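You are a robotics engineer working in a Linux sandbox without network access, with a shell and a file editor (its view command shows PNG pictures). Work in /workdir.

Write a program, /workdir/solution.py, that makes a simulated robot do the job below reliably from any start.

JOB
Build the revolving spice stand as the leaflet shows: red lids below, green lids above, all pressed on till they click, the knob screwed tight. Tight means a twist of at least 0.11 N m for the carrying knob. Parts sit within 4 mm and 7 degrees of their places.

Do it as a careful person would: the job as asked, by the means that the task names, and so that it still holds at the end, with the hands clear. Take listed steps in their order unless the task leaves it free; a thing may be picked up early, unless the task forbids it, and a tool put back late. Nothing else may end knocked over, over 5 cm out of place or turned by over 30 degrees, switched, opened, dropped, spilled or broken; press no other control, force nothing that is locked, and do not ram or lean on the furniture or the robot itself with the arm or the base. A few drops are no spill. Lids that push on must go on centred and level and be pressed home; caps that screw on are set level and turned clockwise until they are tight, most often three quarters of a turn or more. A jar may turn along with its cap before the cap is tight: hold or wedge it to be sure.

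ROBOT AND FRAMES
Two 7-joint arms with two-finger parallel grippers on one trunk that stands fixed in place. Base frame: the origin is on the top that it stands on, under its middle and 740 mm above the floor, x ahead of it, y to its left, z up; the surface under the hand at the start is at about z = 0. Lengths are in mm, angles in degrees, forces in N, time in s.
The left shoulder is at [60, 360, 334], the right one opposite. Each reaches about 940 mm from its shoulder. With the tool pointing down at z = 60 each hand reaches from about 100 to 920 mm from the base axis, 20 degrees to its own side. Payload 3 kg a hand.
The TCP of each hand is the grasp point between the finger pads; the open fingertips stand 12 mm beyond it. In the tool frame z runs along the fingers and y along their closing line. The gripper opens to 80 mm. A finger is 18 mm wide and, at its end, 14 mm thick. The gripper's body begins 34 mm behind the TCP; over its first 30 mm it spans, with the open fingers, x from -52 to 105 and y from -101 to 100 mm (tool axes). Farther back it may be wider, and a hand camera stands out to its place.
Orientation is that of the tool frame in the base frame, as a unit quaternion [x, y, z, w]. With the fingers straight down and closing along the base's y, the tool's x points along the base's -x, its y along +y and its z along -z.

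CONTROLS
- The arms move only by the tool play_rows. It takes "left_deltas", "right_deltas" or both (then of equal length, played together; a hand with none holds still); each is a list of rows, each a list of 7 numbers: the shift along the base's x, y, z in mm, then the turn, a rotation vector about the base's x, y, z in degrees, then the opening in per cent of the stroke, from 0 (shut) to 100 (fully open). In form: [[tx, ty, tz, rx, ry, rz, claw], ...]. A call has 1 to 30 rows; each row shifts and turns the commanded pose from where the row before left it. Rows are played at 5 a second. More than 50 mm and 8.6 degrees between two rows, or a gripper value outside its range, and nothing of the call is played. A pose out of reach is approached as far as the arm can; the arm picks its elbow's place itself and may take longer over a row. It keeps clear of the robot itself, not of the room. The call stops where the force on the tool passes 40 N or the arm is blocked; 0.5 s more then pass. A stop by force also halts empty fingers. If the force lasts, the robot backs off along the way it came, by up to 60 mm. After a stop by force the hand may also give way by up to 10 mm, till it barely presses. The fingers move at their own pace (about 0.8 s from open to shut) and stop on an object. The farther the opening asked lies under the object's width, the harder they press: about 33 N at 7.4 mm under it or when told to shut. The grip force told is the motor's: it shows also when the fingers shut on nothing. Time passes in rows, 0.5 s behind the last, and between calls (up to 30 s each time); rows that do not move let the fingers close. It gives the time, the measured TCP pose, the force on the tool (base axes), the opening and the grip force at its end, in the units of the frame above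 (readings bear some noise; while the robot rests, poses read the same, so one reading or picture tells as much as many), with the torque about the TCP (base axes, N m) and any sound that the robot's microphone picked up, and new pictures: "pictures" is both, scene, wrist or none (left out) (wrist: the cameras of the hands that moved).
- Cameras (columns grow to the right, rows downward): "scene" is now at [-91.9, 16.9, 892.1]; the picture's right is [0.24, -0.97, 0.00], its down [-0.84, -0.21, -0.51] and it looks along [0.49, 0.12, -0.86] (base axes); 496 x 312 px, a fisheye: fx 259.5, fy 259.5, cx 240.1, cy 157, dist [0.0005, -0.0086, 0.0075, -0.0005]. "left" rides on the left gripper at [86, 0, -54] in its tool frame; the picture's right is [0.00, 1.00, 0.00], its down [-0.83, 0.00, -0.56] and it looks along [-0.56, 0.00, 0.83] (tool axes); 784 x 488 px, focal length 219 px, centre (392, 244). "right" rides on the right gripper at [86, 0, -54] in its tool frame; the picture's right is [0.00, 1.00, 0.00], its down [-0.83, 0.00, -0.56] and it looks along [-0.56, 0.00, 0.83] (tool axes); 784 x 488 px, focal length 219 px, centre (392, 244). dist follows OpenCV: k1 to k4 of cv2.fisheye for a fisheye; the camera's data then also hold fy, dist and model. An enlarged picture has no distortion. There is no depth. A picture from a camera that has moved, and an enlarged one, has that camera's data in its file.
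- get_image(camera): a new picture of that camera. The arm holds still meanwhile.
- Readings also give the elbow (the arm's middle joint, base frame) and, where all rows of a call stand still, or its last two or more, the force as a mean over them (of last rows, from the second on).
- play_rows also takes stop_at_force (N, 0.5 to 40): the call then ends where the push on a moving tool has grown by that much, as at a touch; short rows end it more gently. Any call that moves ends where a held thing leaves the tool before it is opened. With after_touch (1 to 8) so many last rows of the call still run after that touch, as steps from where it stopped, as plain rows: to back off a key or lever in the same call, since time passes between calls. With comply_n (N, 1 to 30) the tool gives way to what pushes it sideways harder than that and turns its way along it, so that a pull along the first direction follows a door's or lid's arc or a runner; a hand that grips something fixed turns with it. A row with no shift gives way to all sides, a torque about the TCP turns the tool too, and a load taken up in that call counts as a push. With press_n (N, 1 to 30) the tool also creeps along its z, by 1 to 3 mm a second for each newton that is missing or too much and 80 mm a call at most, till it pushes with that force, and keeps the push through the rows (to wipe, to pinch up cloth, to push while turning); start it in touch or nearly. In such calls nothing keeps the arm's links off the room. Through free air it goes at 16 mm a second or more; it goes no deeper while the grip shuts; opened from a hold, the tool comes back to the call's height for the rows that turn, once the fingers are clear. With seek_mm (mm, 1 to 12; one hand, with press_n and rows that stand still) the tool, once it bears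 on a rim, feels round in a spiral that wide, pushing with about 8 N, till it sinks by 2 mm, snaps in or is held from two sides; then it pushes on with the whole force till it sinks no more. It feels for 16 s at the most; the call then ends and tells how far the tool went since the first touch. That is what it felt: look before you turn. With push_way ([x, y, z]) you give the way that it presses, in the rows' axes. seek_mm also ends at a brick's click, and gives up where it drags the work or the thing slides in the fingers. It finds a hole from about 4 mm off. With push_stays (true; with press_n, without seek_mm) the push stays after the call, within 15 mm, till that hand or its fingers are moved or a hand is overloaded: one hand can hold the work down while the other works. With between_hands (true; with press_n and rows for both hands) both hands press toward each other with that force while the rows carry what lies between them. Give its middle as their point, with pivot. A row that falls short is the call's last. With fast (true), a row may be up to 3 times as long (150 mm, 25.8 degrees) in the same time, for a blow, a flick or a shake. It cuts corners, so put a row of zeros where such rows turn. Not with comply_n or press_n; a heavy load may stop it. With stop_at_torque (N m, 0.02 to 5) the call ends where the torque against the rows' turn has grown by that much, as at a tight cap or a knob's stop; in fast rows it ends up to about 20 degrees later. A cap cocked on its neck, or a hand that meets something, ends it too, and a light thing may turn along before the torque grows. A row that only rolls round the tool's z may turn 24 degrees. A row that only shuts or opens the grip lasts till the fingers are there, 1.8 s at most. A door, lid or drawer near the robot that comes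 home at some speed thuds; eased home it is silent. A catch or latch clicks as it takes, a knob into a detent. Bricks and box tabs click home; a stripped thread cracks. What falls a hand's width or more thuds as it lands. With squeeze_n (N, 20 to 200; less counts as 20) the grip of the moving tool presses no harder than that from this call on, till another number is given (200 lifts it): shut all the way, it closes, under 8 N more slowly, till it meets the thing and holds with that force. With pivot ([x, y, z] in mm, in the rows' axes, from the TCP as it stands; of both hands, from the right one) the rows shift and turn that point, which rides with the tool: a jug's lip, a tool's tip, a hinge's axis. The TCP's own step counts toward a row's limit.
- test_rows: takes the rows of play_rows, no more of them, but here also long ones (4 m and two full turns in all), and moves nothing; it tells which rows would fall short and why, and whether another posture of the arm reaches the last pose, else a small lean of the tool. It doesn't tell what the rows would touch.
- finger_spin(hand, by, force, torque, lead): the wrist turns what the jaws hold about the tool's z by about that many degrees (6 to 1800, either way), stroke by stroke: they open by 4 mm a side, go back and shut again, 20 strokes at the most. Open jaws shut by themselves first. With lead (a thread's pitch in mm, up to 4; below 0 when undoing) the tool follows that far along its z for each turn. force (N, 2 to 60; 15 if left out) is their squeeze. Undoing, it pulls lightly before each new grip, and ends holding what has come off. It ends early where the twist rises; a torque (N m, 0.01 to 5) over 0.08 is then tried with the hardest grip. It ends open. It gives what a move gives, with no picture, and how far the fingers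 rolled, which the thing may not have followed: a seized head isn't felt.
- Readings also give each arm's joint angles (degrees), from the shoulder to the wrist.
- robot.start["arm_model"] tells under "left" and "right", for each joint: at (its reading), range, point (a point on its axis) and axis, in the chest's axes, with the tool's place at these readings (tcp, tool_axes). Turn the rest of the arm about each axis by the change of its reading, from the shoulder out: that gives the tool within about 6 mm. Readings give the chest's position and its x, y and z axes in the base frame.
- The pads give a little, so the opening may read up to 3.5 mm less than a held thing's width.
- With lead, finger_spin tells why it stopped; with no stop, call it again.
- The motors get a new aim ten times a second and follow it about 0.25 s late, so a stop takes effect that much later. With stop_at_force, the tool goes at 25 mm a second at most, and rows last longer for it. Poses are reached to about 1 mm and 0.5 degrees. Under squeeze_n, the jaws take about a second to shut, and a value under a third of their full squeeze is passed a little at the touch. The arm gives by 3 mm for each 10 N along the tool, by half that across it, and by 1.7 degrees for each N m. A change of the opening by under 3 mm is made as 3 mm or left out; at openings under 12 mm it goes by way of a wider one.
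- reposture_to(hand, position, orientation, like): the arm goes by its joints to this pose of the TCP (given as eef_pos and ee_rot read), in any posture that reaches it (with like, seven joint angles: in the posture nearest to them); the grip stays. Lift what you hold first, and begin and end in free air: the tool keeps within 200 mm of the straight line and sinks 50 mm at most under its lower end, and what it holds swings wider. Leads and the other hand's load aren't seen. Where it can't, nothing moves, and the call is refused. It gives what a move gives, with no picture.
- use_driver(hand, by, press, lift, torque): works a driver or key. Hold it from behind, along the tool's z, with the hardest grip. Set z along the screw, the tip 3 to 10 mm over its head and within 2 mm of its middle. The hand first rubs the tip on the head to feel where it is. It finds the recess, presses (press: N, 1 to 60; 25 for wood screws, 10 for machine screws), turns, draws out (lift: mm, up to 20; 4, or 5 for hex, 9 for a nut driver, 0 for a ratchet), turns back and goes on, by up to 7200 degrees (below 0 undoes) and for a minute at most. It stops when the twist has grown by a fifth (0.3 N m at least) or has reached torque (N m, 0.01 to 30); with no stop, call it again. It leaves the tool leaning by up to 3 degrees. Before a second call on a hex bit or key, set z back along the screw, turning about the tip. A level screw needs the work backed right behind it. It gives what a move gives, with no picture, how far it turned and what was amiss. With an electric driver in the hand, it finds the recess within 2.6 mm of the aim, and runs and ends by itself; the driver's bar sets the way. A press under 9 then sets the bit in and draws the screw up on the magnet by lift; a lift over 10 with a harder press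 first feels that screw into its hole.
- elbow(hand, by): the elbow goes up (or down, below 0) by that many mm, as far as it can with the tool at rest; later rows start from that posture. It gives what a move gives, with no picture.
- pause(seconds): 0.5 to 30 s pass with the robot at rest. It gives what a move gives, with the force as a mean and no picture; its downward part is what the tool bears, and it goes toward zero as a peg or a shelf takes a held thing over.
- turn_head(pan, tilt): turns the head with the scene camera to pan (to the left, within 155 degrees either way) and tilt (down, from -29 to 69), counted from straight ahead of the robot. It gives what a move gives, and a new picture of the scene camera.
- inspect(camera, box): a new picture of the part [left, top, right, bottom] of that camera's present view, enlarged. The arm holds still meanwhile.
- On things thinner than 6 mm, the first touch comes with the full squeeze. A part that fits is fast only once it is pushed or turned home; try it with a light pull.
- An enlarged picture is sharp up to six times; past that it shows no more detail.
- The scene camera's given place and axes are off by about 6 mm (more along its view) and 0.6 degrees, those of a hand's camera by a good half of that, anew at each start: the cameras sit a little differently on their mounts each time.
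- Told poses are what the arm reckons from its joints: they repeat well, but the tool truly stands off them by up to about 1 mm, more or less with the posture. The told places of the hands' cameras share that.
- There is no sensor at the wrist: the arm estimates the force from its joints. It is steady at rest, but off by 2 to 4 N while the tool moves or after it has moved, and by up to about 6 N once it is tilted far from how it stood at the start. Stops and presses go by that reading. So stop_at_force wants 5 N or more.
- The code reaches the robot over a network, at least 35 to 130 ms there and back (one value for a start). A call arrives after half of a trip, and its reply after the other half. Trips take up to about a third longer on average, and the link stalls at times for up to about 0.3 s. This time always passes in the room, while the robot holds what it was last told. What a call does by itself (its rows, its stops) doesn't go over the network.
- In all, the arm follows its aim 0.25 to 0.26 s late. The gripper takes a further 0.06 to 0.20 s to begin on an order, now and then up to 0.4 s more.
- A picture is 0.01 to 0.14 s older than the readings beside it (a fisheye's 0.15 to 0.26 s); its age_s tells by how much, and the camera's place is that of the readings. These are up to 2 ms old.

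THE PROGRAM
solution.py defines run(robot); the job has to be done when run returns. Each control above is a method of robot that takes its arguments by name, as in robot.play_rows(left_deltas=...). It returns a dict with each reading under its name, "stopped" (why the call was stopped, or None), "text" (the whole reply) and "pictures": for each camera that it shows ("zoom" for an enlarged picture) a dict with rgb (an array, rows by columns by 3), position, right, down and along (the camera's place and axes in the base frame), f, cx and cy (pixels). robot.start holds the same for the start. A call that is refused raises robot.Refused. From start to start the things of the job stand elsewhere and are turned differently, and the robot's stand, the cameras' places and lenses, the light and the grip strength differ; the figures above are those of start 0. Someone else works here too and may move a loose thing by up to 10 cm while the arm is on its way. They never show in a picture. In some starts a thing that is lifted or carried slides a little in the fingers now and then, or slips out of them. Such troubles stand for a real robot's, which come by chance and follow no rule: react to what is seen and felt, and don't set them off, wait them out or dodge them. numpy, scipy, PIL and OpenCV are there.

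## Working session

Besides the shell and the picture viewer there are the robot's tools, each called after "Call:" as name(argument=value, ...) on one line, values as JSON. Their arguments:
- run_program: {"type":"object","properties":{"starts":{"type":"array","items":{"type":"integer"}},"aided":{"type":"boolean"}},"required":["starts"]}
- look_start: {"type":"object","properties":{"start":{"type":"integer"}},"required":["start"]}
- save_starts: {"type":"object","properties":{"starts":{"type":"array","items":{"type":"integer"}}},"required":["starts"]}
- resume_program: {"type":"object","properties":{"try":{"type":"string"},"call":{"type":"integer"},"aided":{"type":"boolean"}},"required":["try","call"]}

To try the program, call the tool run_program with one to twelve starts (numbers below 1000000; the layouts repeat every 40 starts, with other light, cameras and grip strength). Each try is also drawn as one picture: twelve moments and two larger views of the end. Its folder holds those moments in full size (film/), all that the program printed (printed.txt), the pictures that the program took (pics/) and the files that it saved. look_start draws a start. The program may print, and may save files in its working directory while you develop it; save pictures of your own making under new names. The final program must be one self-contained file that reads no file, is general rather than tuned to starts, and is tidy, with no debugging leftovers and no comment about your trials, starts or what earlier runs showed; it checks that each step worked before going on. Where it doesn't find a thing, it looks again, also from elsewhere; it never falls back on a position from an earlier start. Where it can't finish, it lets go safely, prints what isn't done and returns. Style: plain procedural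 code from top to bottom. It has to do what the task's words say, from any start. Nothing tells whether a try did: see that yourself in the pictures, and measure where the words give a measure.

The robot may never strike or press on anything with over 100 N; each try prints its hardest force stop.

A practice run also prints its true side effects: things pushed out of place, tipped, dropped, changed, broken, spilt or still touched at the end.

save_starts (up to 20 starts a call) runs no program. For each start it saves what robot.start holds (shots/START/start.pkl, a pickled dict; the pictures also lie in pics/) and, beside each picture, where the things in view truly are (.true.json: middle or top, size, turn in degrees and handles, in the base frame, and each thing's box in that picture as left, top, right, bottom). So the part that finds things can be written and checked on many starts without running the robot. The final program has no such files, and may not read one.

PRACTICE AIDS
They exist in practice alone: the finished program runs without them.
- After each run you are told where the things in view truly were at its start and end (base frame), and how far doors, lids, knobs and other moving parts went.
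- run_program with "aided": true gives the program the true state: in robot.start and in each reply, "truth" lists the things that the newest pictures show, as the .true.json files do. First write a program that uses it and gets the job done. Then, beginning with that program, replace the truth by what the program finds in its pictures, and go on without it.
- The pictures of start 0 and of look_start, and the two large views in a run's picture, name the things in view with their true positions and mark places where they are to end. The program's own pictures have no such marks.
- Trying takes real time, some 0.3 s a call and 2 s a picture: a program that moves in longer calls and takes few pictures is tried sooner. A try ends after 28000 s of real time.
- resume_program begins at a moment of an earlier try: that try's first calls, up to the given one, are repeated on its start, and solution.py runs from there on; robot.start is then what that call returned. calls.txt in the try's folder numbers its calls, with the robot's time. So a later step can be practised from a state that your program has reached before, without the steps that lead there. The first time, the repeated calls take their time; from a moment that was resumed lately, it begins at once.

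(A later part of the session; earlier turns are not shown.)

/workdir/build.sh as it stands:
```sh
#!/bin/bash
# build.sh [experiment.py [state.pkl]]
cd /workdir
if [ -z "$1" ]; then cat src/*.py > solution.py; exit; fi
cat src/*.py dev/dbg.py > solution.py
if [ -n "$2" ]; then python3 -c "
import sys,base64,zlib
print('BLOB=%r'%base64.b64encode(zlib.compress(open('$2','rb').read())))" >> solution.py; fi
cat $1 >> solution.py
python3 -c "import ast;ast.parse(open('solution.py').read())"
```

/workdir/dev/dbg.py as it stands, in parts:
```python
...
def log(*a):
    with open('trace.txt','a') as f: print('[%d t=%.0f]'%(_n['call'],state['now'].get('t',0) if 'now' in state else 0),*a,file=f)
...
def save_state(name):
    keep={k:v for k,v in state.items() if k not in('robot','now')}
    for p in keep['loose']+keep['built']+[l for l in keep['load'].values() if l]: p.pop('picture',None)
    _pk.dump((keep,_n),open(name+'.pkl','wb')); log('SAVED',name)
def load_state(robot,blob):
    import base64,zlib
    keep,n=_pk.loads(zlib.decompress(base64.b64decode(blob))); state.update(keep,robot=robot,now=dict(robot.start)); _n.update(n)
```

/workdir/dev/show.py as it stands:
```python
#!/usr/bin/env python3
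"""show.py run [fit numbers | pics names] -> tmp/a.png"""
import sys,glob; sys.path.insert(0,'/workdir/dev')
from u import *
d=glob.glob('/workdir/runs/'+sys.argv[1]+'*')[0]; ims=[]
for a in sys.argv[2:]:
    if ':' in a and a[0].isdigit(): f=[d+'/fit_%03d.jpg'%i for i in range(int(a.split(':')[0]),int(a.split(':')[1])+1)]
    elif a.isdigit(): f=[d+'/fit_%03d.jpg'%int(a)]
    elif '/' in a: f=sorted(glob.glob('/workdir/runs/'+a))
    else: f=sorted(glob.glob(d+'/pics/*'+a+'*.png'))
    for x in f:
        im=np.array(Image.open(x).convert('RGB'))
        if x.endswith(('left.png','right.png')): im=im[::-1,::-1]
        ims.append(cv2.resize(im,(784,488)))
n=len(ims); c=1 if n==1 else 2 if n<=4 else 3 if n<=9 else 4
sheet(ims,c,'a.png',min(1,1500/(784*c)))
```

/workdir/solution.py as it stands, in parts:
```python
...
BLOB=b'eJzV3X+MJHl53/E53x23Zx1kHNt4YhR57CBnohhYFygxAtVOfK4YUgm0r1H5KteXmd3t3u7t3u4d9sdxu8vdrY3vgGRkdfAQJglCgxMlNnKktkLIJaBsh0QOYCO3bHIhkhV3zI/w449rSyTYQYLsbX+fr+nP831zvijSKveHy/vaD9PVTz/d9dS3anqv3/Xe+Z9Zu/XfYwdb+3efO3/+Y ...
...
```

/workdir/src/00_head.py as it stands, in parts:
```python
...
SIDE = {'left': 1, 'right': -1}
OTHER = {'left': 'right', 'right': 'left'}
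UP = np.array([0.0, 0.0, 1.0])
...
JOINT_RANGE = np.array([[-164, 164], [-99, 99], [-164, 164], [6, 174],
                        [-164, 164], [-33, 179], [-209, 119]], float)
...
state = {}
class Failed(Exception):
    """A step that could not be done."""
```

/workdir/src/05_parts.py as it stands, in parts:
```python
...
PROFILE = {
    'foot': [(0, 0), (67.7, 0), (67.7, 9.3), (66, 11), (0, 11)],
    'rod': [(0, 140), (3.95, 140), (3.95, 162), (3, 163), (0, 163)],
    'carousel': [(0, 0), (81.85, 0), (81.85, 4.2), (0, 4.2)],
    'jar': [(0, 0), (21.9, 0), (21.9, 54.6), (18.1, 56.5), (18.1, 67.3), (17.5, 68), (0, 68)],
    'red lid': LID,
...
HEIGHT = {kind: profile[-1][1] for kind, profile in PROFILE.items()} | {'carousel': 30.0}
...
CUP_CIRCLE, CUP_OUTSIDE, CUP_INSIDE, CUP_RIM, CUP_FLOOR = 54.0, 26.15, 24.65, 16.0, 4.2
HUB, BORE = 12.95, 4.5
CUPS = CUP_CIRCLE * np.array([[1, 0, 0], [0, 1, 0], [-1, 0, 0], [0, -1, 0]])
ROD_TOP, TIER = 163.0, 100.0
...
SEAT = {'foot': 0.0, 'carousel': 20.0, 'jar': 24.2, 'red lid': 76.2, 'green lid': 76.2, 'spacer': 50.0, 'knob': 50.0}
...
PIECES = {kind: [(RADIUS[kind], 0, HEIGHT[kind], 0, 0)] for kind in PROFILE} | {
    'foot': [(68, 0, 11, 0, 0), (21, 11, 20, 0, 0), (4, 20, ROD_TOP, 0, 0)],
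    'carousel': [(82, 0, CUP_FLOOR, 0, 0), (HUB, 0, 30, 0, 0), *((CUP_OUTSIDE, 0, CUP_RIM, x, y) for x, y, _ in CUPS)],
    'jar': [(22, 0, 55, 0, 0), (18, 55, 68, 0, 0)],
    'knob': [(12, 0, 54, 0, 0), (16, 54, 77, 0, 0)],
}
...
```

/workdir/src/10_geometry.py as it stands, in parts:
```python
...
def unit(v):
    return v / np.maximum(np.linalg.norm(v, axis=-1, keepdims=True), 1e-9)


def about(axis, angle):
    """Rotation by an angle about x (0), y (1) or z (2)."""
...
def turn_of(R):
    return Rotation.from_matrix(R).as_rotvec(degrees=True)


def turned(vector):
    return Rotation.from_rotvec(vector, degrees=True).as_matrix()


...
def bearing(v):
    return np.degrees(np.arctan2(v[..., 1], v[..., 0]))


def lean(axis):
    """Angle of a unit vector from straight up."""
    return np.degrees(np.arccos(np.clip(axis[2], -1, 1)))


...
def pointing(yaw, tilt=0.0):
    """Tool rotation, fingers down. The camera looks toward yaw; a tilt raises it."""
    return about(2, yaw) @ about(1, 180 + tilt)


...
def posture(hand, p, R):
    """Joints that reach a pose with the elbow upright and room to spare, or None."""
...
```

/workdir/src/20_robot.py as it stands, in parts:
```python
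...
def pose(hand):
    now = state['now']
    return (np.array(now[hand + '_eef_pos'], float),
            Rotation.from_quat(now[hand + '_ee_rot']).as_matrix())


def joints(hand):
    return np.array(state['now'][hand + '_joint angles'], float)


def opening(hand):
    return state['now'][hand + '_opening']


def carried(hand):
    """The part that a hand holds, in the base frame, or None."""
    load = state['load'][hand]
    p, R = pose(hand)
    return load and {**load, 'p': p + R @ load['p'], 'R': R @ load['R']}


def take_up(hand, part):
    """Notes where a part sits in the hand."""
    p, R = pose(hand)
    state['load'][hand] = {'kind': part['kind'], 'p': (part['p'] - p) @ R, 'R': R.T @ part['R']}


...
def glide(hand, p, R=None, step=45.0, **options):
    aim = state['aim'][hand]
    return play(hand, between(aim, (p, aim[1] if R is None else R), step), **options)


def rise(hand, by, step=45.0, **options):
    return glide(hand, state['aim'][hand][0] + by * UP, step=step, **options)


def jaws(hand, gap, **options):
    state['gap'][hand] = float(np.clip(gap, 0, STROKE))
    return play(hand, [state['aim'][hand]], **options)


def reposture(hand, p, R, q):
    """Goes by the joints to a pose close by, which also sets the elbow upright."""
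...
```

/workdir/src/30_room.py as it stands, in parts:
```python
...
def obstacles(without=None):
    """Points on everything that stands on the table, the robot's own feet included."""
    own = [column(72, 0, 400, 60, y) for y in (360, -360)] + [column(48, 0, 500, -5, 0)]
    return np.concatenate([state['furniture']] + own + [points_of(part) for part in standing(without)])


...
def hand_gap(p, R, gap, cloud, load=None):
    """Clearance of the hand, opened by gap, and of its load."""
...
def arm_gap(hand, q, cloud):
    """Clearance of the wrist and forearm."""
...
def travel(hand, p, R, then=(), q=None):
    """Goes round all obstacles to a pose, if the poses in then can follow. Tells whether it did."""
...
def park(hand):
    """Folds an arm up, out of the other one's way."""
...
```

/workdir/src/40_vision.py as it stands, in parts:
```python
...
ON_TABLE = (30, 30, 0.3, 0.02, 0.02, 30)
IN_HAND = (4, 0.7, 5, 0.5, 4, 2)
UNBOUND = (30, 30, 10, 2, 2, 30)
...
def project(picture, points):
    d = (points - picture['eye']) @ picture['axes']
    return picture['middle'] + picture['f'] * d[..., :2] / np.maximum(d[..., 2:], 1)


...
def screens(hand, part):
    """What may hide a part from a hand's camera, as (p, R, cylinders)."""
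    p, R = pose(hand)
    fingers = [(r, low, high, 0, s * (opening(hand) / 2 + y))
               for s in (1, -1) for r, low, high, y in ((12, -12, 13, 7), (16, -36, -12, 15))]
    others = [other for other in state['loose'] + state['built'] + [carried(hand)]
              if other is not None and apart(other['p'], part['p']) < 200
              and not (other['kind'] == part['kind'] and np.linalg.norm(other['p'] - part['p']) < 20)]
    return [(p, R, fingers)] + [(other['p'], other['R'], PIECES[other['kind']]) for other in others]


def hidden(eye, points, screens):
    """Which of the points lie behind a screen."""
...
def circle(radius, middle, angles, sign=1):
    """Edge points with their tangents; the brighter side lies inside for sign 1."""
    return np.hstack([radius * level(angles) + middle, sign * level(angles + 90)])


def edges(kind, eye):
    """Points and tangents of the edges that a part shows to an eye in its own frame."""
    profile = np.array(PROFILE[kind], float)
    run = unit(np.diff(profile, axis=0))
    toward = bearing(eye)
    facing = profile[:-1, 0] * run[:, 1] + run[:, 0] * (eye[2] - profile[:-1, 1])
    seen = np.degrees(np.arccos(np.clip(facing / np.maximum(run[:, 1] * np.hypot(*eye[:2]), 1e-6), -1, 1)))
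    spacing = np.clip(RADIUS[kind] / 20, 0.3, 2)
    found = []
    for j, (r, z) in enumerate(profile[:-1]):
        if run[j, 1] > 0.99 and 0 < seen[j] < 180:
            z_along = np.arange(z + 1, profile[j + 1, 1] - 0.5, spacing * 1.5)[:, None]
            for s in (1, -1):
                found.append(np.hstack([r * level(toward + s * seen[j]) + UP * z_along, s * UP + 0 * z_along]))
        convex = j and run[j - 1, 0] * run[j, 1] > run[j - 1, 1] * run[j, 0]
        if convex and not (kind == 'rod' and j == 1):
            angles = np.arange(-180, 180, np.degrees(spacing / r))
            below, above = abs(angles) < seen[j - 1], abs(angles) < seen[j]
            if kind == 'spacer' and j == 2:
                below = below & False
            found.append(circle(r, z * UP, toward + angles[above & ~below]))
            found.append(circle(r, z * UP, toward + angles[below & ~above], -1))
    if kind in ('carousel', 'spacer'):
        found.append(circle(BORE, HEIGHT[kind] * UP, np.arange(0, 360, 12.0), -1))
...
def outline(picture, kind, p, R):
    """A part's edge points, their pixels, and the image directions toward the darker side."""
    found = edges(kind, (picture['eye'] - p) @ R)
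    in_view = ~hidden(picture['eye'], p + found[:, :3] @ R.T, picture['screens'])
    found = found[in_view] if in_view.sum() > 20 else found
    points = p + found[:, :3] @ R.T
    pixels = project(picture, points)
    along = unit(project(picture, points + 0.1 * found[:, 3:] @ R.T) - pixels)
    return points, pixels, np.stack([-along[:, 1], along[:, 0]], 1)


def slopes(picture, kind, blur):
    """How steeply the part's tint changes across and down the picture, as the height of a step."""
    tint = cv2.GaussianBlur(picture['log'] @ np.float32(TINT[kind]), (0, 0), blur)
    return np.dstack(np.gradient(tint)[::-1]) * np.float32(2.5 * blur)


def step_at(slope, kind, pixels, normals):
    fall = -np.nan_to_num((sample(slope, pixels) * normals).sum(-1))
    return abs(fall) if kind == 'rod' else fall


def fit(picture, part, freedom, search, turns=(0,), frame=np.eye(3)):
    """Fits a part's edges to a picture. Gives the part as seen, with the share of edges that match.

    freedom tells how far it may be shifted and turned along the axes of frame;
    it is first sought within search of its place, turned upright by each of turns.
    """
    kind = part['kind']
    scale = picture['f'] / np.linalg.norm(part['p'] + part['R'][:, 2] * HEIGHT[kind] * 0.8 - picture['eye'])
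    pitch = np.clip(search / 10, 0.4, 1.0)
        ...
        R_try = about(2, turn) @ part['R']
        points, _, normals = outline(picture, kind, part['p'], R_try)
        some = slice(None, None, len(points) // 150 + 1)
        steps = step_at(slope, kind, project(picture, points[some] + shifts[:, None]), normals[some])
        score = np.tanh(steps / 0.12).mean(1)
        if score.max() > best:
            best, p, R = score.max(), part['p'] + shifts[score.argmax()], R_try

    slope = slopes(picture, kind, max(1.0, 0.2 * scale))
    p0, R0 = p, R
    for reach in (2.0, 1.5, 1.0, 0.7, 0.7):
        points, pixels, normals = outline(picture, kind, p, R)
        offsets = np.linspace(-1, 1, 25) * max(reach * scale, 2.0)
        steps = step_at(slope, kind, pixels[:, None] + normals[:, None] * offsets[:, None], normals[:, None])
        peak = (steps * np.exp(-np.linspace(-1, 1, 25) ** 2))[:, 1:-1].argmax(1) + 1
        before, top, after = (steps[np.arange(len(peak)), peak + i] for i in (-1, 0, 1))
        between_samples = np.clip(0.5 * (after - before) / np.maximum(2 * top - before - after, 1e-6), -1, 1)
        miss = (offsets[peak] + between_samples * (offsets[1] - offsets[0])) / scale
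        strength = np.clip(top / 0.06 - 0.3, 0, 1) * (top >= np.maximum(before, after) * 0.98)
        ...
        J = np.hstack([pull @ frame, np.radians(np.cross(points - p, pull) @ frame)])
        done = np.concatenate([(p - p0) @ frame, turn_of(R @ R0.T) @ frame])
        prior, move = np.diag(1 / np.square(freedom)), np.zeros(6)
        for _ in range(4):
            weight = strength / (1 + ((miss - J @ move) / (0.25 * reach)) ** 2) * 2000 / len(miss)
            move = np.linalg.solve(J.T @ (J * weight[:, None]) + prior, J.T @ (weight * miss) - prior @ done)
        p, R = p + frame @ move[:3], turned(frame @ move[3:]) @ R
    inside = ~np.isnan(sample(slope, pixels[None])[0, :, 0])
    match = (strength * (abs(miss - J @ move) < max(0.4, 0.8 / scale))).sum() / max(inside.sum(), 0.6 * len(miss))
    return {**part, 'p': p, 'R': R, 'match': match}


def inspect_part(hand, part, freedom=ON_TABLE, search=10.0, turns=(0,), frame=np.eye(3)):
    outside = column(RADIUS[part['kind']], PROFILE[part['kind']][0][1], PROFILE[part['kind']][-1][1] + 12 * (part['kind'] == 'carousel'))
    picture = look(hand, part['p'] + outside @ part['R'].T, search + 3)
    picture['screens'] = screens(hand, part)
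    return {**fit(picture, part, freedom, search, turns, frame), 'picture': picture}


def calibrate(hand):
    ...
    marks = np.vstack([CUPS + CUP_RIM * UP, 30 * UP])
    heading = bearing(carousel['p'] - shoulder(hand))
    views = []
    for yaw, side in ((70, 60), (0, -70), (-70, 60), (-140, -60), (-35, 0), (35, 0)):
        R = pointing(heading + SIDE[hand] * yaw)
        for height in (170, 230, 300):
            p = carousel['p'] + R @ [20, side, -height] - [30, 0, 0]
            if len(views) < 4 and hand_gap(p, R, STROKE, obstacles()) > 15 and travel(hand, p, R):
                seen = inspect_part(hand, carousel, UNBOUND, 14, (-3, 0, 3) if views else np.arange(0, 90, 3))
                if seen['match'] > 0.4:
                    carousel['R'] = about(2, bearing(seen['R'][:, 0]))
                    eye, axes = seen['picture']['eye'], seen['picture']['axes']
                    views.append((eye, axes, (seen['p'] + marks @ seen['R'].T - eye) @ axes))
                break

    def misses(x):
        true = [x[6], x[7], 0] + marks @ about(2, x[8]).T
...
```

View /workdir/tmp/a.png

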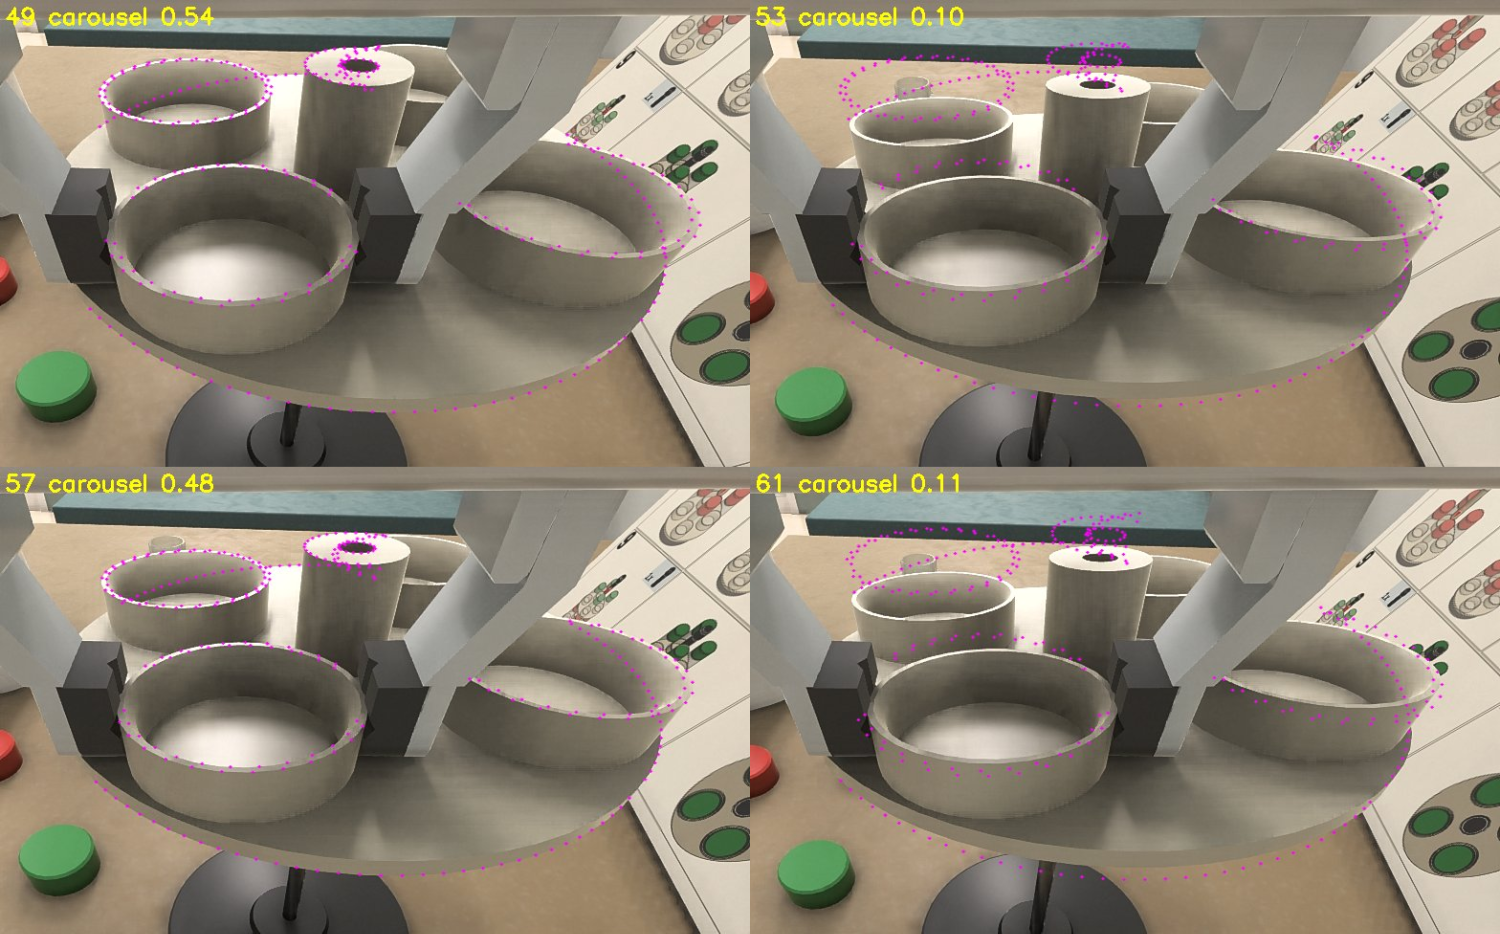

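```bash
cd /workdir; python3 - <<'E'
s=open('src/40_vision.py').read()
# rod edges and own screens
s=s.replace('''    profile = np.array(PROFILE[kind], float)
    run =''','''    if kind == 'rod':
        return np.concatenate([circle(r, z * UP, np.arange(0, 360, 6.0)) for r, z in PROFILE[kind][1:3]])
    profile = np.array(PROFILE[kind], float)
    run =''')
s=s.replace("if convex and not (kind == 'rod' and j == 1):","if convex:")
s=s.replace('''    in_view = ~hidden(picture['eye'], p + found[:, :3] @ R.T, picture['screens'])
''','''    own = [(r - 1, low, high - 0.5, x, y) for r, low, high, x, y in PIECES[kind][1:] if kind == 'carousel']
    in_view = ~hidden(picture['eye'], p + found[:, :3] @ R.T, picture['screens'] + [(p, R, own)])
''')
a=s.index('def fit('); b=s.index("    slope = slopes(picture, kind, max(1.0, 0.2 * scale))")
s=s[:a]+'''def swung(part, angles, axis=UP, pivot=None):
    """The part, turned by each of the angles about an axis."""
    pivot = part['p'] if pivot is None else pivot
    return [(pivot + T @ (part['p'] - pivot), T @ part['R']) for T in (turned(angle * axis) for angle in angles)]


def fit(picture, part, freedom, search, guesses=None, frame=np.eye(3)):
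    """Fits a part's edges to a picture. Gives the part as seen, with the share of edges that match.

    It is first sought within search of each guess (p, R), then fitted finely;
    freedom tells how readily it is shifted and turned along the axes of frame.
    """
    kind = part['kind']
    scale = picture['f'] / np.linalg.norm(part['p'] + part['R'][:, 2] * HEIGHT[kind] * 0.8 - picture['eye'])
    pitch = np.clip(search / 10, 0.2, 1.0)
    slope = slopes(picture, kind, max(1.0, 0.6 * pitch * scale))
    line = np.arange(-search, search + 0.01, pitch)
    across = np.argsort(freedom[:3], kind='stable')[1:]
    shifts = np.stack(np.meshgrid(line, line), -1).reshape(-1, 2) @ frame[:, across].T
    best = -np.inf
    for p_try, R_try in guesses or [(part['p'], part['R'])]:
        points, _, normals = outline(picture, kind, p_try, R_try)
        some = slice(None, None, len(points) // 150 + 1)
        steps = step_at(slope, kind, project(picture, points[some] + shifts[:, None]), normals[some])
        score = np.tanh(steps / 0.12).mean(1)
        if score.max() > best:
            best, p, R = score.max(), p_try + shifts[score.argmax()], R_try

'''+s[b:]
s=s.replace("for reach in (2.0, 1.5, 1.0, 0.7, 0.7):","for reach in (0.4, 0.3, 0.3) if kind == 'rod' else (2.0, 1.5, 1.0, 0.7, 0.7):")
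s=s.replace("max(0.4, 0.8 / scale)","max(0.55 * reach, 0.8 / scale)")
s=s.replace("search=10.0, turns=(0,), frame","search=10.0, guesses=None, frame").replace("search, turns, frame)","search, guesses, frame)")
s=s.replace("""UNBOUND, 14, (-3, 0, 3) if views else np.arange(0, 90, 3))""","""UNBOUND, 14, swung(carousel, (-3, 0, 3) if views else range(0, 90, 3)))""")
s=s.replace("IN_HAND = (4, 0.7, 5, 0.5, 4, 2)","IN_HAND = (4, 0.7, 5, 1, 4, 3)\nON_STAND = (30, 30, 1, 0.5, 0.5, 30)")
s=s.replace("""              and not (other['kind'] == part['kind'] and np.linalg.norm(other['p'] - part['p']) < 20)]""",
"""              and not (other['kind'] == part['kind'] and np.linalg.norm(other['p'] - part['p']) < 20)
              and not (part['kind'] == 'rod' and other['kind'] == 'foot')]""")
open('src/40_vision.py','w').write(s)
s=open('src/05_parts.py').read()
s=s.replace("[(0, 140), (3.95, 140), (3.95, 162), (3, 163), (0, 163)]","[(0, 162), (3.95, 162), (2.96, 163), (0, 163)]")
open('src/05_parts.py','w').write(s)
s=open('dev/dbg.py').read()
s=s.replace("turns=(0,)","turns=None")
open('dev/dbg.py','w').write(s)
E
cat > src/60_handling.py <<'E'


# ------------------------------------------------------ taking and carrying

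TILTS = (0, 15, -15, 30, -30)
SLANTS = (45, -45, 35, -35, 55, -55)


def is_lying(part):
    return lean(part['R'][:, 2]) > 45


def grip_at(x, z, yaw, tilt, width, play=8.0):
    """The tool's pose in a part's frame, the width that it grips, and how much wider it opens on each side."""
    return {'p': np.array([x, 0.0, z]), 'R': pointing(yaw, tilt), 'tilt': tilt, 'width': width, 'play': play}


def grips(part, low_on_rod=False):
    """The ways to hold a part, the better ones first."""
    kind = part['kind']
    if is_lying(part):
        z, width = {'knob': (65, 31.5), 'jar': (40, 44), 'spacer': (50, 24)}[kind]
        return [grip_at(0, z, 0, tilt, width) for tilt in SLANTS]
    if kind == 'carousel' and low_on_rod:
        return [grip_at(CUP_CIRCLE, 17.3 + abs(tilt) / 8, yaw, tilt, 2 * CUP_OUTSIDE, 4)
                for tilt in TILTS[:3] for yaw in (180 + 35, 180 - 35)]
    if kind == 'carousel':
        return [grip_at(0, 24, 45, tilt, 2 * HUB, 5) for tilt in TILTS]
    if kind.endswith('lid'):
        return [grip_at(0, 13.5 + abs(tilt) / 10, 0, tilt, 45.6) for tilt in TILTS]
    z, width = {'knob': (69, 31.5), 'jar': (44, 44), 'spacer': (67, 24)}[kind]
    return [grip_at(0, z, 0, tilt, width) for tilt in TILTS]


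def alike(part):
    """The turns about its axis that leave a part as good as it was."""
    if part['kind'] == 'carousel' and part.get('tier') != 0:
        return range(0, 360, 90)
    return range(0, 360, 180 if is_lying(part) else 15)


def clear_height(part):
    """How far over its place a part is held while the hand looks."""
    if 'tier' not in part:
        return 75.0
    if part['kind'] in ('carousel', 'spacer'):
        return ROD_TOP + 30 - part['p'][2]
    return 85.0 if part['kind'] == 'jar' else 65.0


def stances(hand, part, grip, cloud):
    """The tool poses that hold a part in its place and can be reached from above, the best first."""
    found = []
    gap, over = grip['width'] + 2 * grip['play'], clear_height(part)
    close_by = cloud[(abs(cloud - part['p'])[:, :2] < 260).all(1)]
    for turn in alike(part):
        frame = part['R'] @ about(2, turn)
        p, R = part['p'] + frame @ grip['p'], frame @ grip['R']
        top = p + over * UP
        if part['kind'] == 'spacer' and 'tier' in part:
            p[2] = ROD_TOP - 29
        ends = [posture(hand, end, R) for end in (p, top)] if R[2, 2] < -0.4 else [None]
        if any(q is None for q in ends) or abs(ends[0] - ends[1]).max() > 70:
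            continue
        room = 20
        for at in np.linspace(p, top, int(over / 30) + 2):
            room = min(room, hand_gap(at, R, gap, close_by)) if room > 2 else room
        if room > 2:
            room = min(room, *(arm_gap(hand, q, cloud) - 3 for q in ends))
        if room > 2:
            spare = min(np.minimum(q - JOINT_RANGE[:, 0], JOINT_RANGE[:, 1] - q).min() for q in ends)
            merit = 4 * np.log(room) + 0.15 * min(spare, 30) - 0.01 * abs(ends[0][6] + 45)
            found.append({'p': p, 'R': R, 'over': top, 'merit': merit})
    return sorted(found, key=lambda stance: -stance['merit'])


def best_plan(parts, goal):
    """The best way to bring one of the parts to a goal with one hand, or None."""
    best = {'merit': -np.inf}
    everything, puts = obstacles(), {}
    for rank in range(6):
        for part in parts:
            for grip in grips(part, goal.get('tier') == 0)[rank:rank + 1]:
                for hand in SIDE:
                    key = hand, rank, is_lying(part)
                    if key not in puts:
                        puts[key] = stances(hand, goal, grip, everything)
                    merit = puts[key][0]['merit'] - 0.25 * abs(grip['tilt']) if puts[key] else -np.inf
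                    takes = stances(hand, part, grip, obstacles(part)) if merit + 15.5 > best['merit'] else []
                    if takes and merit + takes[0]['merit'] > best['merit']:
                        best = {'hand': hand, 'part': part, 'grip': grip, 'merit': merit + takes[0]['merit']}
    return best if 'hand' in best else None


def hover(hand, part, grip, cloud):
    """Goes over a part's place, turned so that the hand can come down there."""
    for stance in stances(hand, part, grip, cloud)[:6]:
        if travel(hand, stance['over'], stance['R'], [(stance['p'], stance['R'])]):
            return stance
    raise Failed(f"the {hand} hand finds no way to the {part['kind']}")


def locate(hand, part):
    """Fits a loose part anew from where the hand is."""
    guesses = swung(part, range(-45, 45, 3) if part['kind'] == 'carousel' else [0])
    if is_lying(part):
        middle = part['p'] + part['R'][:, 2] * HEIGHT[part['kind']] / 2
        guesses = swung(part, [end + angle for end in (0, 180) for angle in range(-9, 10, 3)], pivot=middle)
    seen = inspect_part(hand, part, ON_TABLE, 12, guesses)
    if seen['match'] < 0.45:
        raise Failed(f"the {part['kind']} is not where it was")
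    part.update(p=seen['p'], R=seen['R'] if len(guesses) > 1 else part['R'])


def lower(hand, by, force=7.0, step=5.0):
    """Goes down until it has gone that far or touches. Tells whether it touched."""
    return bool(rise(hand, -by, step, may_stop=True, stop_at_force=force)['stopped'])


def pick(hand, part, grip):
    """Grips a part and lifts it."""
    park(OTHER[hand])
    state['gap'][hand] = grip['width'] + 2 * grip['play']
    for _ in range(3):
        stance = hover(hand, part, grip, obstacles(part))
        locate(hand, part)
        takes = [take for take in stances(hand, part, grip, obstacles(part))
                 if np.linalg.norm(turn_of(take['R'] @ stance['R'].T)) < 12]
        if takes:
            break
    else:
        raise Failed(f"there is no room to grip the {part['kind']}")
    glide(hand, takes[0]['p'] + 45 * UP, takes[0]['R'])
    if lower(hand, 45, 9, 15):
        raise Failed(f"the fingers met something at the {part['kind']}")
    jaws(hand, 0)
    if not -5 < opening(hand) - grip['width'] < 2:
        raise Failed(f"the fingers did not close on the {part['kind']}")
    state['loose'] = [other for other in state['loose'] if other is not part]
    take_up(hand, part)
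    rise(hand, 75, 20)


def check_load(hand):
    """Looks how the part really sits in the fingers."""
    p, R = pose(hand)
    load = carried(hand)
    seen = inspect_part(hand, load, IN_HAND, 3, frame=R)
    if seen['match'] < 0.5:
        again = inspect_part(hand, load, IN_HAND, 10, swung(load, range(-24, 25, 2), R[:, 1], p + 3 * R[:, 2]), R)
        seen = max(seen, again, key=lambda seen: seen['match'])
    if seen['match'] < 0.3:
        raise Failed(f"the {load['kind']} does not sit in the fingers as it should")
    take_up(hand, seen)


def line_up(hand, p, axis=UP, step=20.0):
    """Sets the held part's axis and brings the middle of its underside to p."""
    load, R = state['load'][hand], state['aim'][hand][1]
    R = turned(np.degrees(np.cross(R @ load['R'][:, 2], axis))) @ R
    glide(hand, p - R @ load['p'], R, step)


def let_go(hand, grip, by=75.0):
    """Opens the fingers and draws the hand up."""
    state['load'][hand] = None
    jaws(hand, grip['width'] + 2 * grip['play'])
    rise(hand, by, 20)
E
cat > src/70_steps.py <<'E'


# -------------------------------------------------------- building the stand

def place_of(kind, tier, cup=None):
    """Where a part belongs on the stand as that stands now."""
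    R = about(2, state['yaw'][tier])
    p = state['axis'] + (SEAT[kind] + TIER * tier) * UP + (0 if cup is None else R @ CUPS[cup])
    return {'kind': kind, 'tier': tier, 'cup': cup, 'p': p, 'R': R}


def rearrange():
    for part in state['built']:
        part.update(place_of(part['kind'], part['tier'], part['cup']))


def sight_stand(hand):
    """Fits the stand anew by its highest carousel, or by its foot. Gives that as seen."""
    part = [part for part in state['built'] if part['kind'] in ('foot', 'carousel')][-1]
    bare = part['kind'] == 'foot'
    seen = inspect_part(hand, part, ON_TABLE if bare else ON_STAND, 8, swung(part, [0] if bare else range(-42, 45, 3)))
    if seen['match'] < 0.3:
        raise Failed('the stand is not where it was')
    state['axis'] = seen['p'] * [1, 1, 0]
    if not bare:
        state['yaw'][part['tier']] = bearing(seen['R'][:, 0])
    rearrange()
    return seen


def sight_rod(hand):
    """Shifts the hand until its camera is over the rod, and gives the rod's axis."""
    p, R = state['aim'][hand]
    shift = (state['axis'] - p - R @ [72, 0, -54]) * [1, 1, 0]
    if not travel(hand, p + shift + 10 * UP, R):
        return state['axis']
    seen = inspect_part(hand, {'kind': 'rod', 'p': state['axis'], 'R': np.eye(3)}, (3, 3, 0.3, 0.001, 0.001, 0.001), 3)
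    travel(hand, p, R)
    return seen['p'] * [1, 1, 0] if seen['match'] > 0.5 else state['axis']


def lag(hand):
    return pose(hand)[0][2] - state['aim'][hand][0][2]


def thread(hand, axis, goal, depth):
    for height in np.arange(ROD_TOP - 8, depth - 1, -20).tolist() + [depth]:
        touched = lower(hand, carried(hand)['p'][2] - height, 9)
        check_load(hand)
        c = carried(hand)
        log('THREAD', c['p'] - axis, c['R'][:2, 2] * 57.3, touched, pose(hand)[0] - state['aim'][hand][0])
        if touched:
            break


def fetch(goal):
    """Brings a part of the goal's kind over the goal. Gives the hand and its grip."""
    plan = best_plan([part for part in state['loose'] if part['kind'] == goal['kind']], goal)
    if plan is None:
        raise Failed(f"no {goal['kind']} is in reach")
    hand, grip = plan['hand'], plan['grip']
    log('PLAN', goal['kind'], goal.get('cup'), hand, plan['part']['p'], grip['tilt'], plan['merit'])
    pick(hand, plan['part'], grip)
    check_load(hand)
    hover(hand, goal, grip, obstacles())
    check_load(hand)
    return hand, grip


def mount_lower_carousel(fetched=None):
    goal = place_of('carousel', 0)
    hand, grip = fetched or fetch(goal)
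    sight_stand(hand)
    axis = sight_rod(hand)
    check_load(hand)
    inward = unit((pose(hand)[0] - carried(hand)['p']) * [1, 1, 0])
    line_up(hand, axis + 0.5 * inward + (ROD_TOP + 4) * UP, unit(UP - 0.008 * inward))
    thread(hand, axis, goal, 19)
    state['yaw'][0] = bearing(carried(hand)['R'][:, 0])
    let_go(hand, grip, 165)
    state['built'].append(place_of('carousel', 0))
    sight_stand(hand)


def seat_jar(tier, cup):
    hand, grip = fetch(place_of('jar', tier, cup))
    sight_stand(hand)
    goal = place_of('jar', tier, cup)
    line_up(hand, goal['p'] + 80 * UP)
    rise(hand, -62, 16)
    touched = lower(hand, 20, 6)
    log('JAR', carried(hand)['p'] - goal['p'], touched, lag(hand))
    let_go(hand, grip)
    state['built'].append(goal)
    sight_stand(hand)
    inspect_part(hand, goal, ON_STAND, 4)


def press_lid(tier, cup):
    kind = ('red lid', 'green lid')[tier]
    hand, grip = fetch(place_of(kind, tier, cup))
    sight_stand(hand)
    jar = inspect_part(hand, place_of('jar', tier, cup), ON_STAND, 3)
    goal = place_of(kind, tier, cup)
    line_up(hand, goal['p'] + 22 * UP)
    for force in (6, 12, 12):
        touched = lower(hand, 20, force)
        log('LID', carried(hand)['p'] - goal['p'], touched, lag(hand))
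    check_load(hand)
    let_go(hand, grip)
    state['built'].append(goal)
    sight_stand(hand)
    inspect_part(hand, goal, UNBOUND, 4)
E
cat > dev/e8.py <<'E'
def run(robot):
    load_state(robot,BLOB); hand='right'
    a=state['aim'][hand]; reposture(hand,a[0]+UP,a[1],joints(hand))
    a=state['aim']['left']; reposture('left',a[0]+UP,a[1],joints('left'))
    foot=[p for p in state['loose'] if p['kind']=='foot'][0]
    state['loose']=[p for p in state['loose'] if p is not foot]
    state['axis']=foot['p']; state['yaw']=[0,0]; state['built']=[place_of('foot',0)]
    mount_lower_carousel((hand,grips({'kind':'carousel','R':np.eye(3)},True)[0])); save_state('c1')
    for cup in range(4): seat_jar(0,cup)
    save_state('jars')
    press_lid(0,0)
E
./build.sh dev/e8.py runs/010_start2/over.pkl
```

```text
(no output)
```

Call:
resume_program(try="010_start2", call=101)

```text
start 2: the program crashed; ended at 204 s after 74 calls; force stops 0; side effects: none; picture: runs/016_start2/film.png
truly, at the start (base frame, mm): spice stand foot middle [359.0, 66.0, 81.0], turned -9.0 degrees; jar carousel middle [483.0, 268.0, 15.0], turned -89.0 degrees; spice jar middle [222.0, 469.0, 34.0], turned -95.0 degrees; spice jar middle [348.0, 210.0, 34.0], turned 175.0 degrees; spice jar middle [306.0, 346.0, 34.0], turned 166.0 degrees; spice jar middle [497.0, 461.0, 34.0], turned -19.0 degrees; jar carousel middle [659.0, -108.0, 15.0], turned -109.0 degrees; spice jar middle [493.0, -170.0, 34.0], turned -64.0 degrees; spice jar middle [333.0, -414.0, 34.0], turned 71.0 degrees; spice jar middle [516.0, -342.0, 34.0], turned 128.0 degrees; spice jar middle [450.0, -436.0, 34.0], turned 79.0 degrees; spacer tube middle [553.0, 401.0, 35.0], turned -120.0 degrees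; jar lid middle [544.0, 42.0, 9.0], turned -7.0 degrees; jar lid middle [100.0, 37.0, 9.0], turned 68.0 degrees; jar lid middle [126.0, 199.0, 9.0], turned -4.0 degrees; jar lid middle [292.0, -188.0, 9.0], turned -68.0 degrees
truly, at the end (base frame, mm): spice stand foot middle [359.0, 66.0, 81.0], turned -9.0 degrees; jar carousel middle [483.0, 268.0, 15.0], turned -89.0 degrees; spice jar middle [222.0, 469.0, 34.0], turned -95.0 degrees; spice jar middle [348.0, 210.0, 34.0], turned 175.0 degrees; spice jar middle [306.0, 346.0, 34.0], turned 166.0 degrees; spice jar middle [497.0, 461.0, 34.0], turned -19.0 degrees; jar carousel middle [359.0, 66.0, 35.0], turned -74.0 degrees; spice jar middle [312.0, 92.0, 58.0], turned 40.0 degrees; spice jar middle [386.0, 113.0, 58.0], turned 175.0 degrees; spice jar middle [450.0, -436.0, 34.0], turned 79.0 degrees; spacer tube middle [553.0, 401.0, 35.0], turned -120.0 degrees; jar lid middle [544.0, 42.0, 9.0], turned -7.0 degrees; jar lid middle [100.0, 37.0, 9.0], turned 68.0 degrees; jar lid middle [126.0, 199.0, 9.0], turned -4.0 degrees; jar lid middle [447.0, -253.0, 9.0], turned 95.0 degrees; jar lid middle [215.0, 103.0, 9.0], turned -13.0 degrees
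Traceback (most recent call last):
  File "solution.py", line 1111, in run
    for cup in range(4): seat_jar(0,cup)
                         ~~~~~~~~^^^^^^^
  File "solution.py", line 1018, in seat_jar
    hand, grip = fetch(place_of('jar', tier, cup))
                 ~~~~~^^^^^^^^^^^^^^^^^^^^^^^^^^^^
  File "solution.py", line 995, in fetch
    pick(hand, plan['part'], grip)
    ~~~~^^^^^^^^^^^^^^^^^^^^^^^^^^
  File "solution.py", line 890, in pick
    locate(hand, part)
    ~~~~~~^^^^^^^^^^^^
  File "solution.py", line 875, in locate
    raise Failed(f"the {part['kind']} is not where it was")
<run_path>.Failed: the jar is not where it was
```

```bash
cd /workdir; cat runs/016*/printed.txt | tail; cut -c1-230 runs/016*/trace.txt | grep -v "stop_at_force': 9}.*| $"
```

```text
                 ~~~~~^^^^^^^^^^^^^^^^^^^^^^^^^^^^
  File "solution.py", line 995, in fetch
    pick(hand, plan['part'], grip)
    ~~~~^^^^^^^^^^^^^^^^^^^^^^^^^^
  File "solution.py", line 890, in pick
    locate(hand, part)
    ~~~~~~^^^^^^^^^^^^
  File "solution.py", line 875, in locate
    raise Failed(f"the {part['kind']} is not where it was")
<run_path>.Failed: the jar is not where it was
[104 t=123] fit 13 foot match 0.68 p [359.84  65.91  -0.44] moved [-0.16 -0.09 -0.44] turn [ 0.   -0.   -1.43]
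[107 t=124] fit 14 rod match 0.76 p [359.53  65.68   0.05] moved [-0.31 -0.23  0.05] turn [-0.  0.  0.]
[110 t=126] fit 15 carousel match 0.65 p [360.32  65.63 193.34] moved [0.23 0.01 0.31] turn [ 0.01 -0.01 -0.87]
[113 t=129] fit 16 carousel match 0.66 p [359.15  65.66 155.42] moved [-0.    0.01 -0.38] turn [-0.01  0.04 -0.14]
[113 t=129] THREAD [ -0.38  -0.02 155.42] [0.35 0.2 ] False [-0.1   0.37 -0.1 ]
[115 t=130] fit 17 carousel match 0.68 p [359.09  65.94 135.18] moved [-0.02  0.46  0.14] turn [-0.07 -0.1   0.14]
[115 t=130] THREAD [ -0.44   0.26 135.18] [0.36 0.03] False [0.4  0.57 0.1 ]
[117 t=132] fit 18 carousel match 0.70 p [359.22  65.78 114.53] moved [ 0.16 -0.25  0.15] turn [ 0.06 -0.02  0.01]
[117 t=132] THREAD [ -0.31   0.1  114.53] [0.38 0.09] False [ 0.3   0.57 -0.1 ]
[119 t=134] fit 19 carousel match 0.72 p [359.34  65.79  95.61] moved [-0.31 -0.05 -0.09] turn [ 0.01  0.01 -0.05]
[119 t=134] THREAD [-0.19  0.11 95.61] [0.37 0.1 ] False [0.4  0.27 0.4 ]
[121 t=136] fit 20 carousel match 0.74 p [359.46  65.61  74.46] moved [-0.1  -0.14  0.15] turn [-0.01 -0.01  0.02]
[121 t=136] THREAD [-0.06 -0.07 74.46] [0.38 0.09] False [ 0.4  -0.03 -0.  ]
[123 t=137] fit 21 carousel match 0.76 p [359.24  65.65  55.43] moved [ 0.44  0.26 -0.17] turn [ 0.   -0.01 -0.02]
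[123 t=137] THREAD [-0.29 -0.03 55.43] [0.38 0.08] False [0.4  0.47 0.3 ]
[125 t=139] fit 22 carousel match 0.78 p [359.2   65.78  34.57] moved [-0.41  0.04 -0.14] turn [ 0.02 -0.01 -0.15]
[125 t=139] THREAD [-0.33  0.1  34.57] [0.36 0.07] False [ 0.3   0.27 -0.3 ]
[127 t=140] fit 23 carousel match 0.79 p [359.04  65.84  19.84] moved [-0.24  0.06 -0.06] turn [-0.08 -0.41 -0.07]
[127 t=140] THREAD [-0.49  0.16 19.84] [ 0.41 -0.41] False [0.2  0.07 0.4 ]
[130 t=144] fit 24 carousel match 0.90 p [359.29  66.3   20.14] moved [-0.54  0.39  0.14] turn [0.02 0.02 0.02]
[130 t=144] SAVED c1
[130 t=144] PLAN jar 0 right [ 516. -348.    0.] 0 28.85077889614861
[134 t=150] fit 25 jar match 0.65 p [ 516.69 -342.43    0.83] moved [0.69 5.57 0.83] turn [-0.    0.    0.04]
[139 t=157] fit 26 jar match 0.64 p [ 517.65 -341.81   74.11] moved [-1.61 -0.88  1.12] turn [ 0.15  0.26 -0.  ]
[143 t=163] fit 27 jar match 0.66 p [386.44 113.9  107.27] moved [0.98 0.17 0.64] turn [ 0.21  0.22 -0.02]
[144 t=163] fit 28 carousel match 0.88 p [358.93  66.4   19.73] moved [-0.37  0.1  -0.27] turn [0.02 0.   0.02]
[147 t=168] play_rows right {'stop_at_force': 6} p [384.7, 113.7, 68.8] F [0.8, -2.1, 2.2] T [0.2, 0.05, 0.18] open 43.6 | 
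[147 t=168] JAR [-0.01  0.58 -1.73] False 0.29999999999999716
[150 t=170] fit 29 carousel match 0.89 p [359.08  65.73  19.68] moved [ 0.15 -0.68 -0.32] turn [ 0.01 -0.01 -0.16]
[151 t=170] fit 30 jar match 0.44 p [385.61 112.47  24.21] moved [ 0.08 -0.34  0.01] turn [ 0.24 -0.09  0.26]
[151 t=170] PLAN jar 1 right [ 495. -174.    0.] 0 28.49160415358286
[155 t=178] fit 31 jar match 0.49 p [ 493.82 -170.81   -0.03] moved [-1.18  3.19 -0.03] turn [0.   0.   0.34]
[160 t=184] fit 32 jar match 0.57 p [ 494.95 -169.4    74.73] moved [-2.24 -1.31  0.64] turn [ 0.19 -0.42 -0.  ]
[164 t=191] fit 33 jar match 0.60 p [310.45  91.56 109.09] moved [ 0.71  1.74 -0.06] turn [-0.07  0.82  0.01]
[165 t=191] fit 34 carousel match 0.86 p [359.01  65.43  19.99] moved [-0.07 -0.3  -0.01] turn [-0.    0.06 -0.04]
[168 t=195] play_rows right {'stop_at_force': 6} p [313.6, 92.3, 66.7] F [0.8, -2.0, 4.3] T [0.13, 0.31, 0.29] open 43.2 | 
[168 t=195] JAR [-0.01 -0.45 -1.09] False 0.9000000000000199
[171 t=198] fit 35 carousel match 0.88 p [359.85  65.61  19.96] moved [ 0.85  0.18 -0.04] turn [-0.02  0.04  0.08]
[172 t=198] fit 36 jar match 0.48 p [313.02  91.75  24.37] moved [ 0.27 -0.27  0.17] turn [-0.02  0.24  0.09]
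[172 t=198] PLAN jar 2 right [306. 345.   0.] 0 28.88329681749012
[175 t=204] fit 37 jar match 0.45 p [306.89 345.5   -0.29] moved [ 0.89  0.5  -0.29] turn [ 0.    0.   -0.57]
```

```bash
cd /workdir; dev/show.py 016 14 25 26 27 30 31 32 33 37
```

```text
(no output)
```

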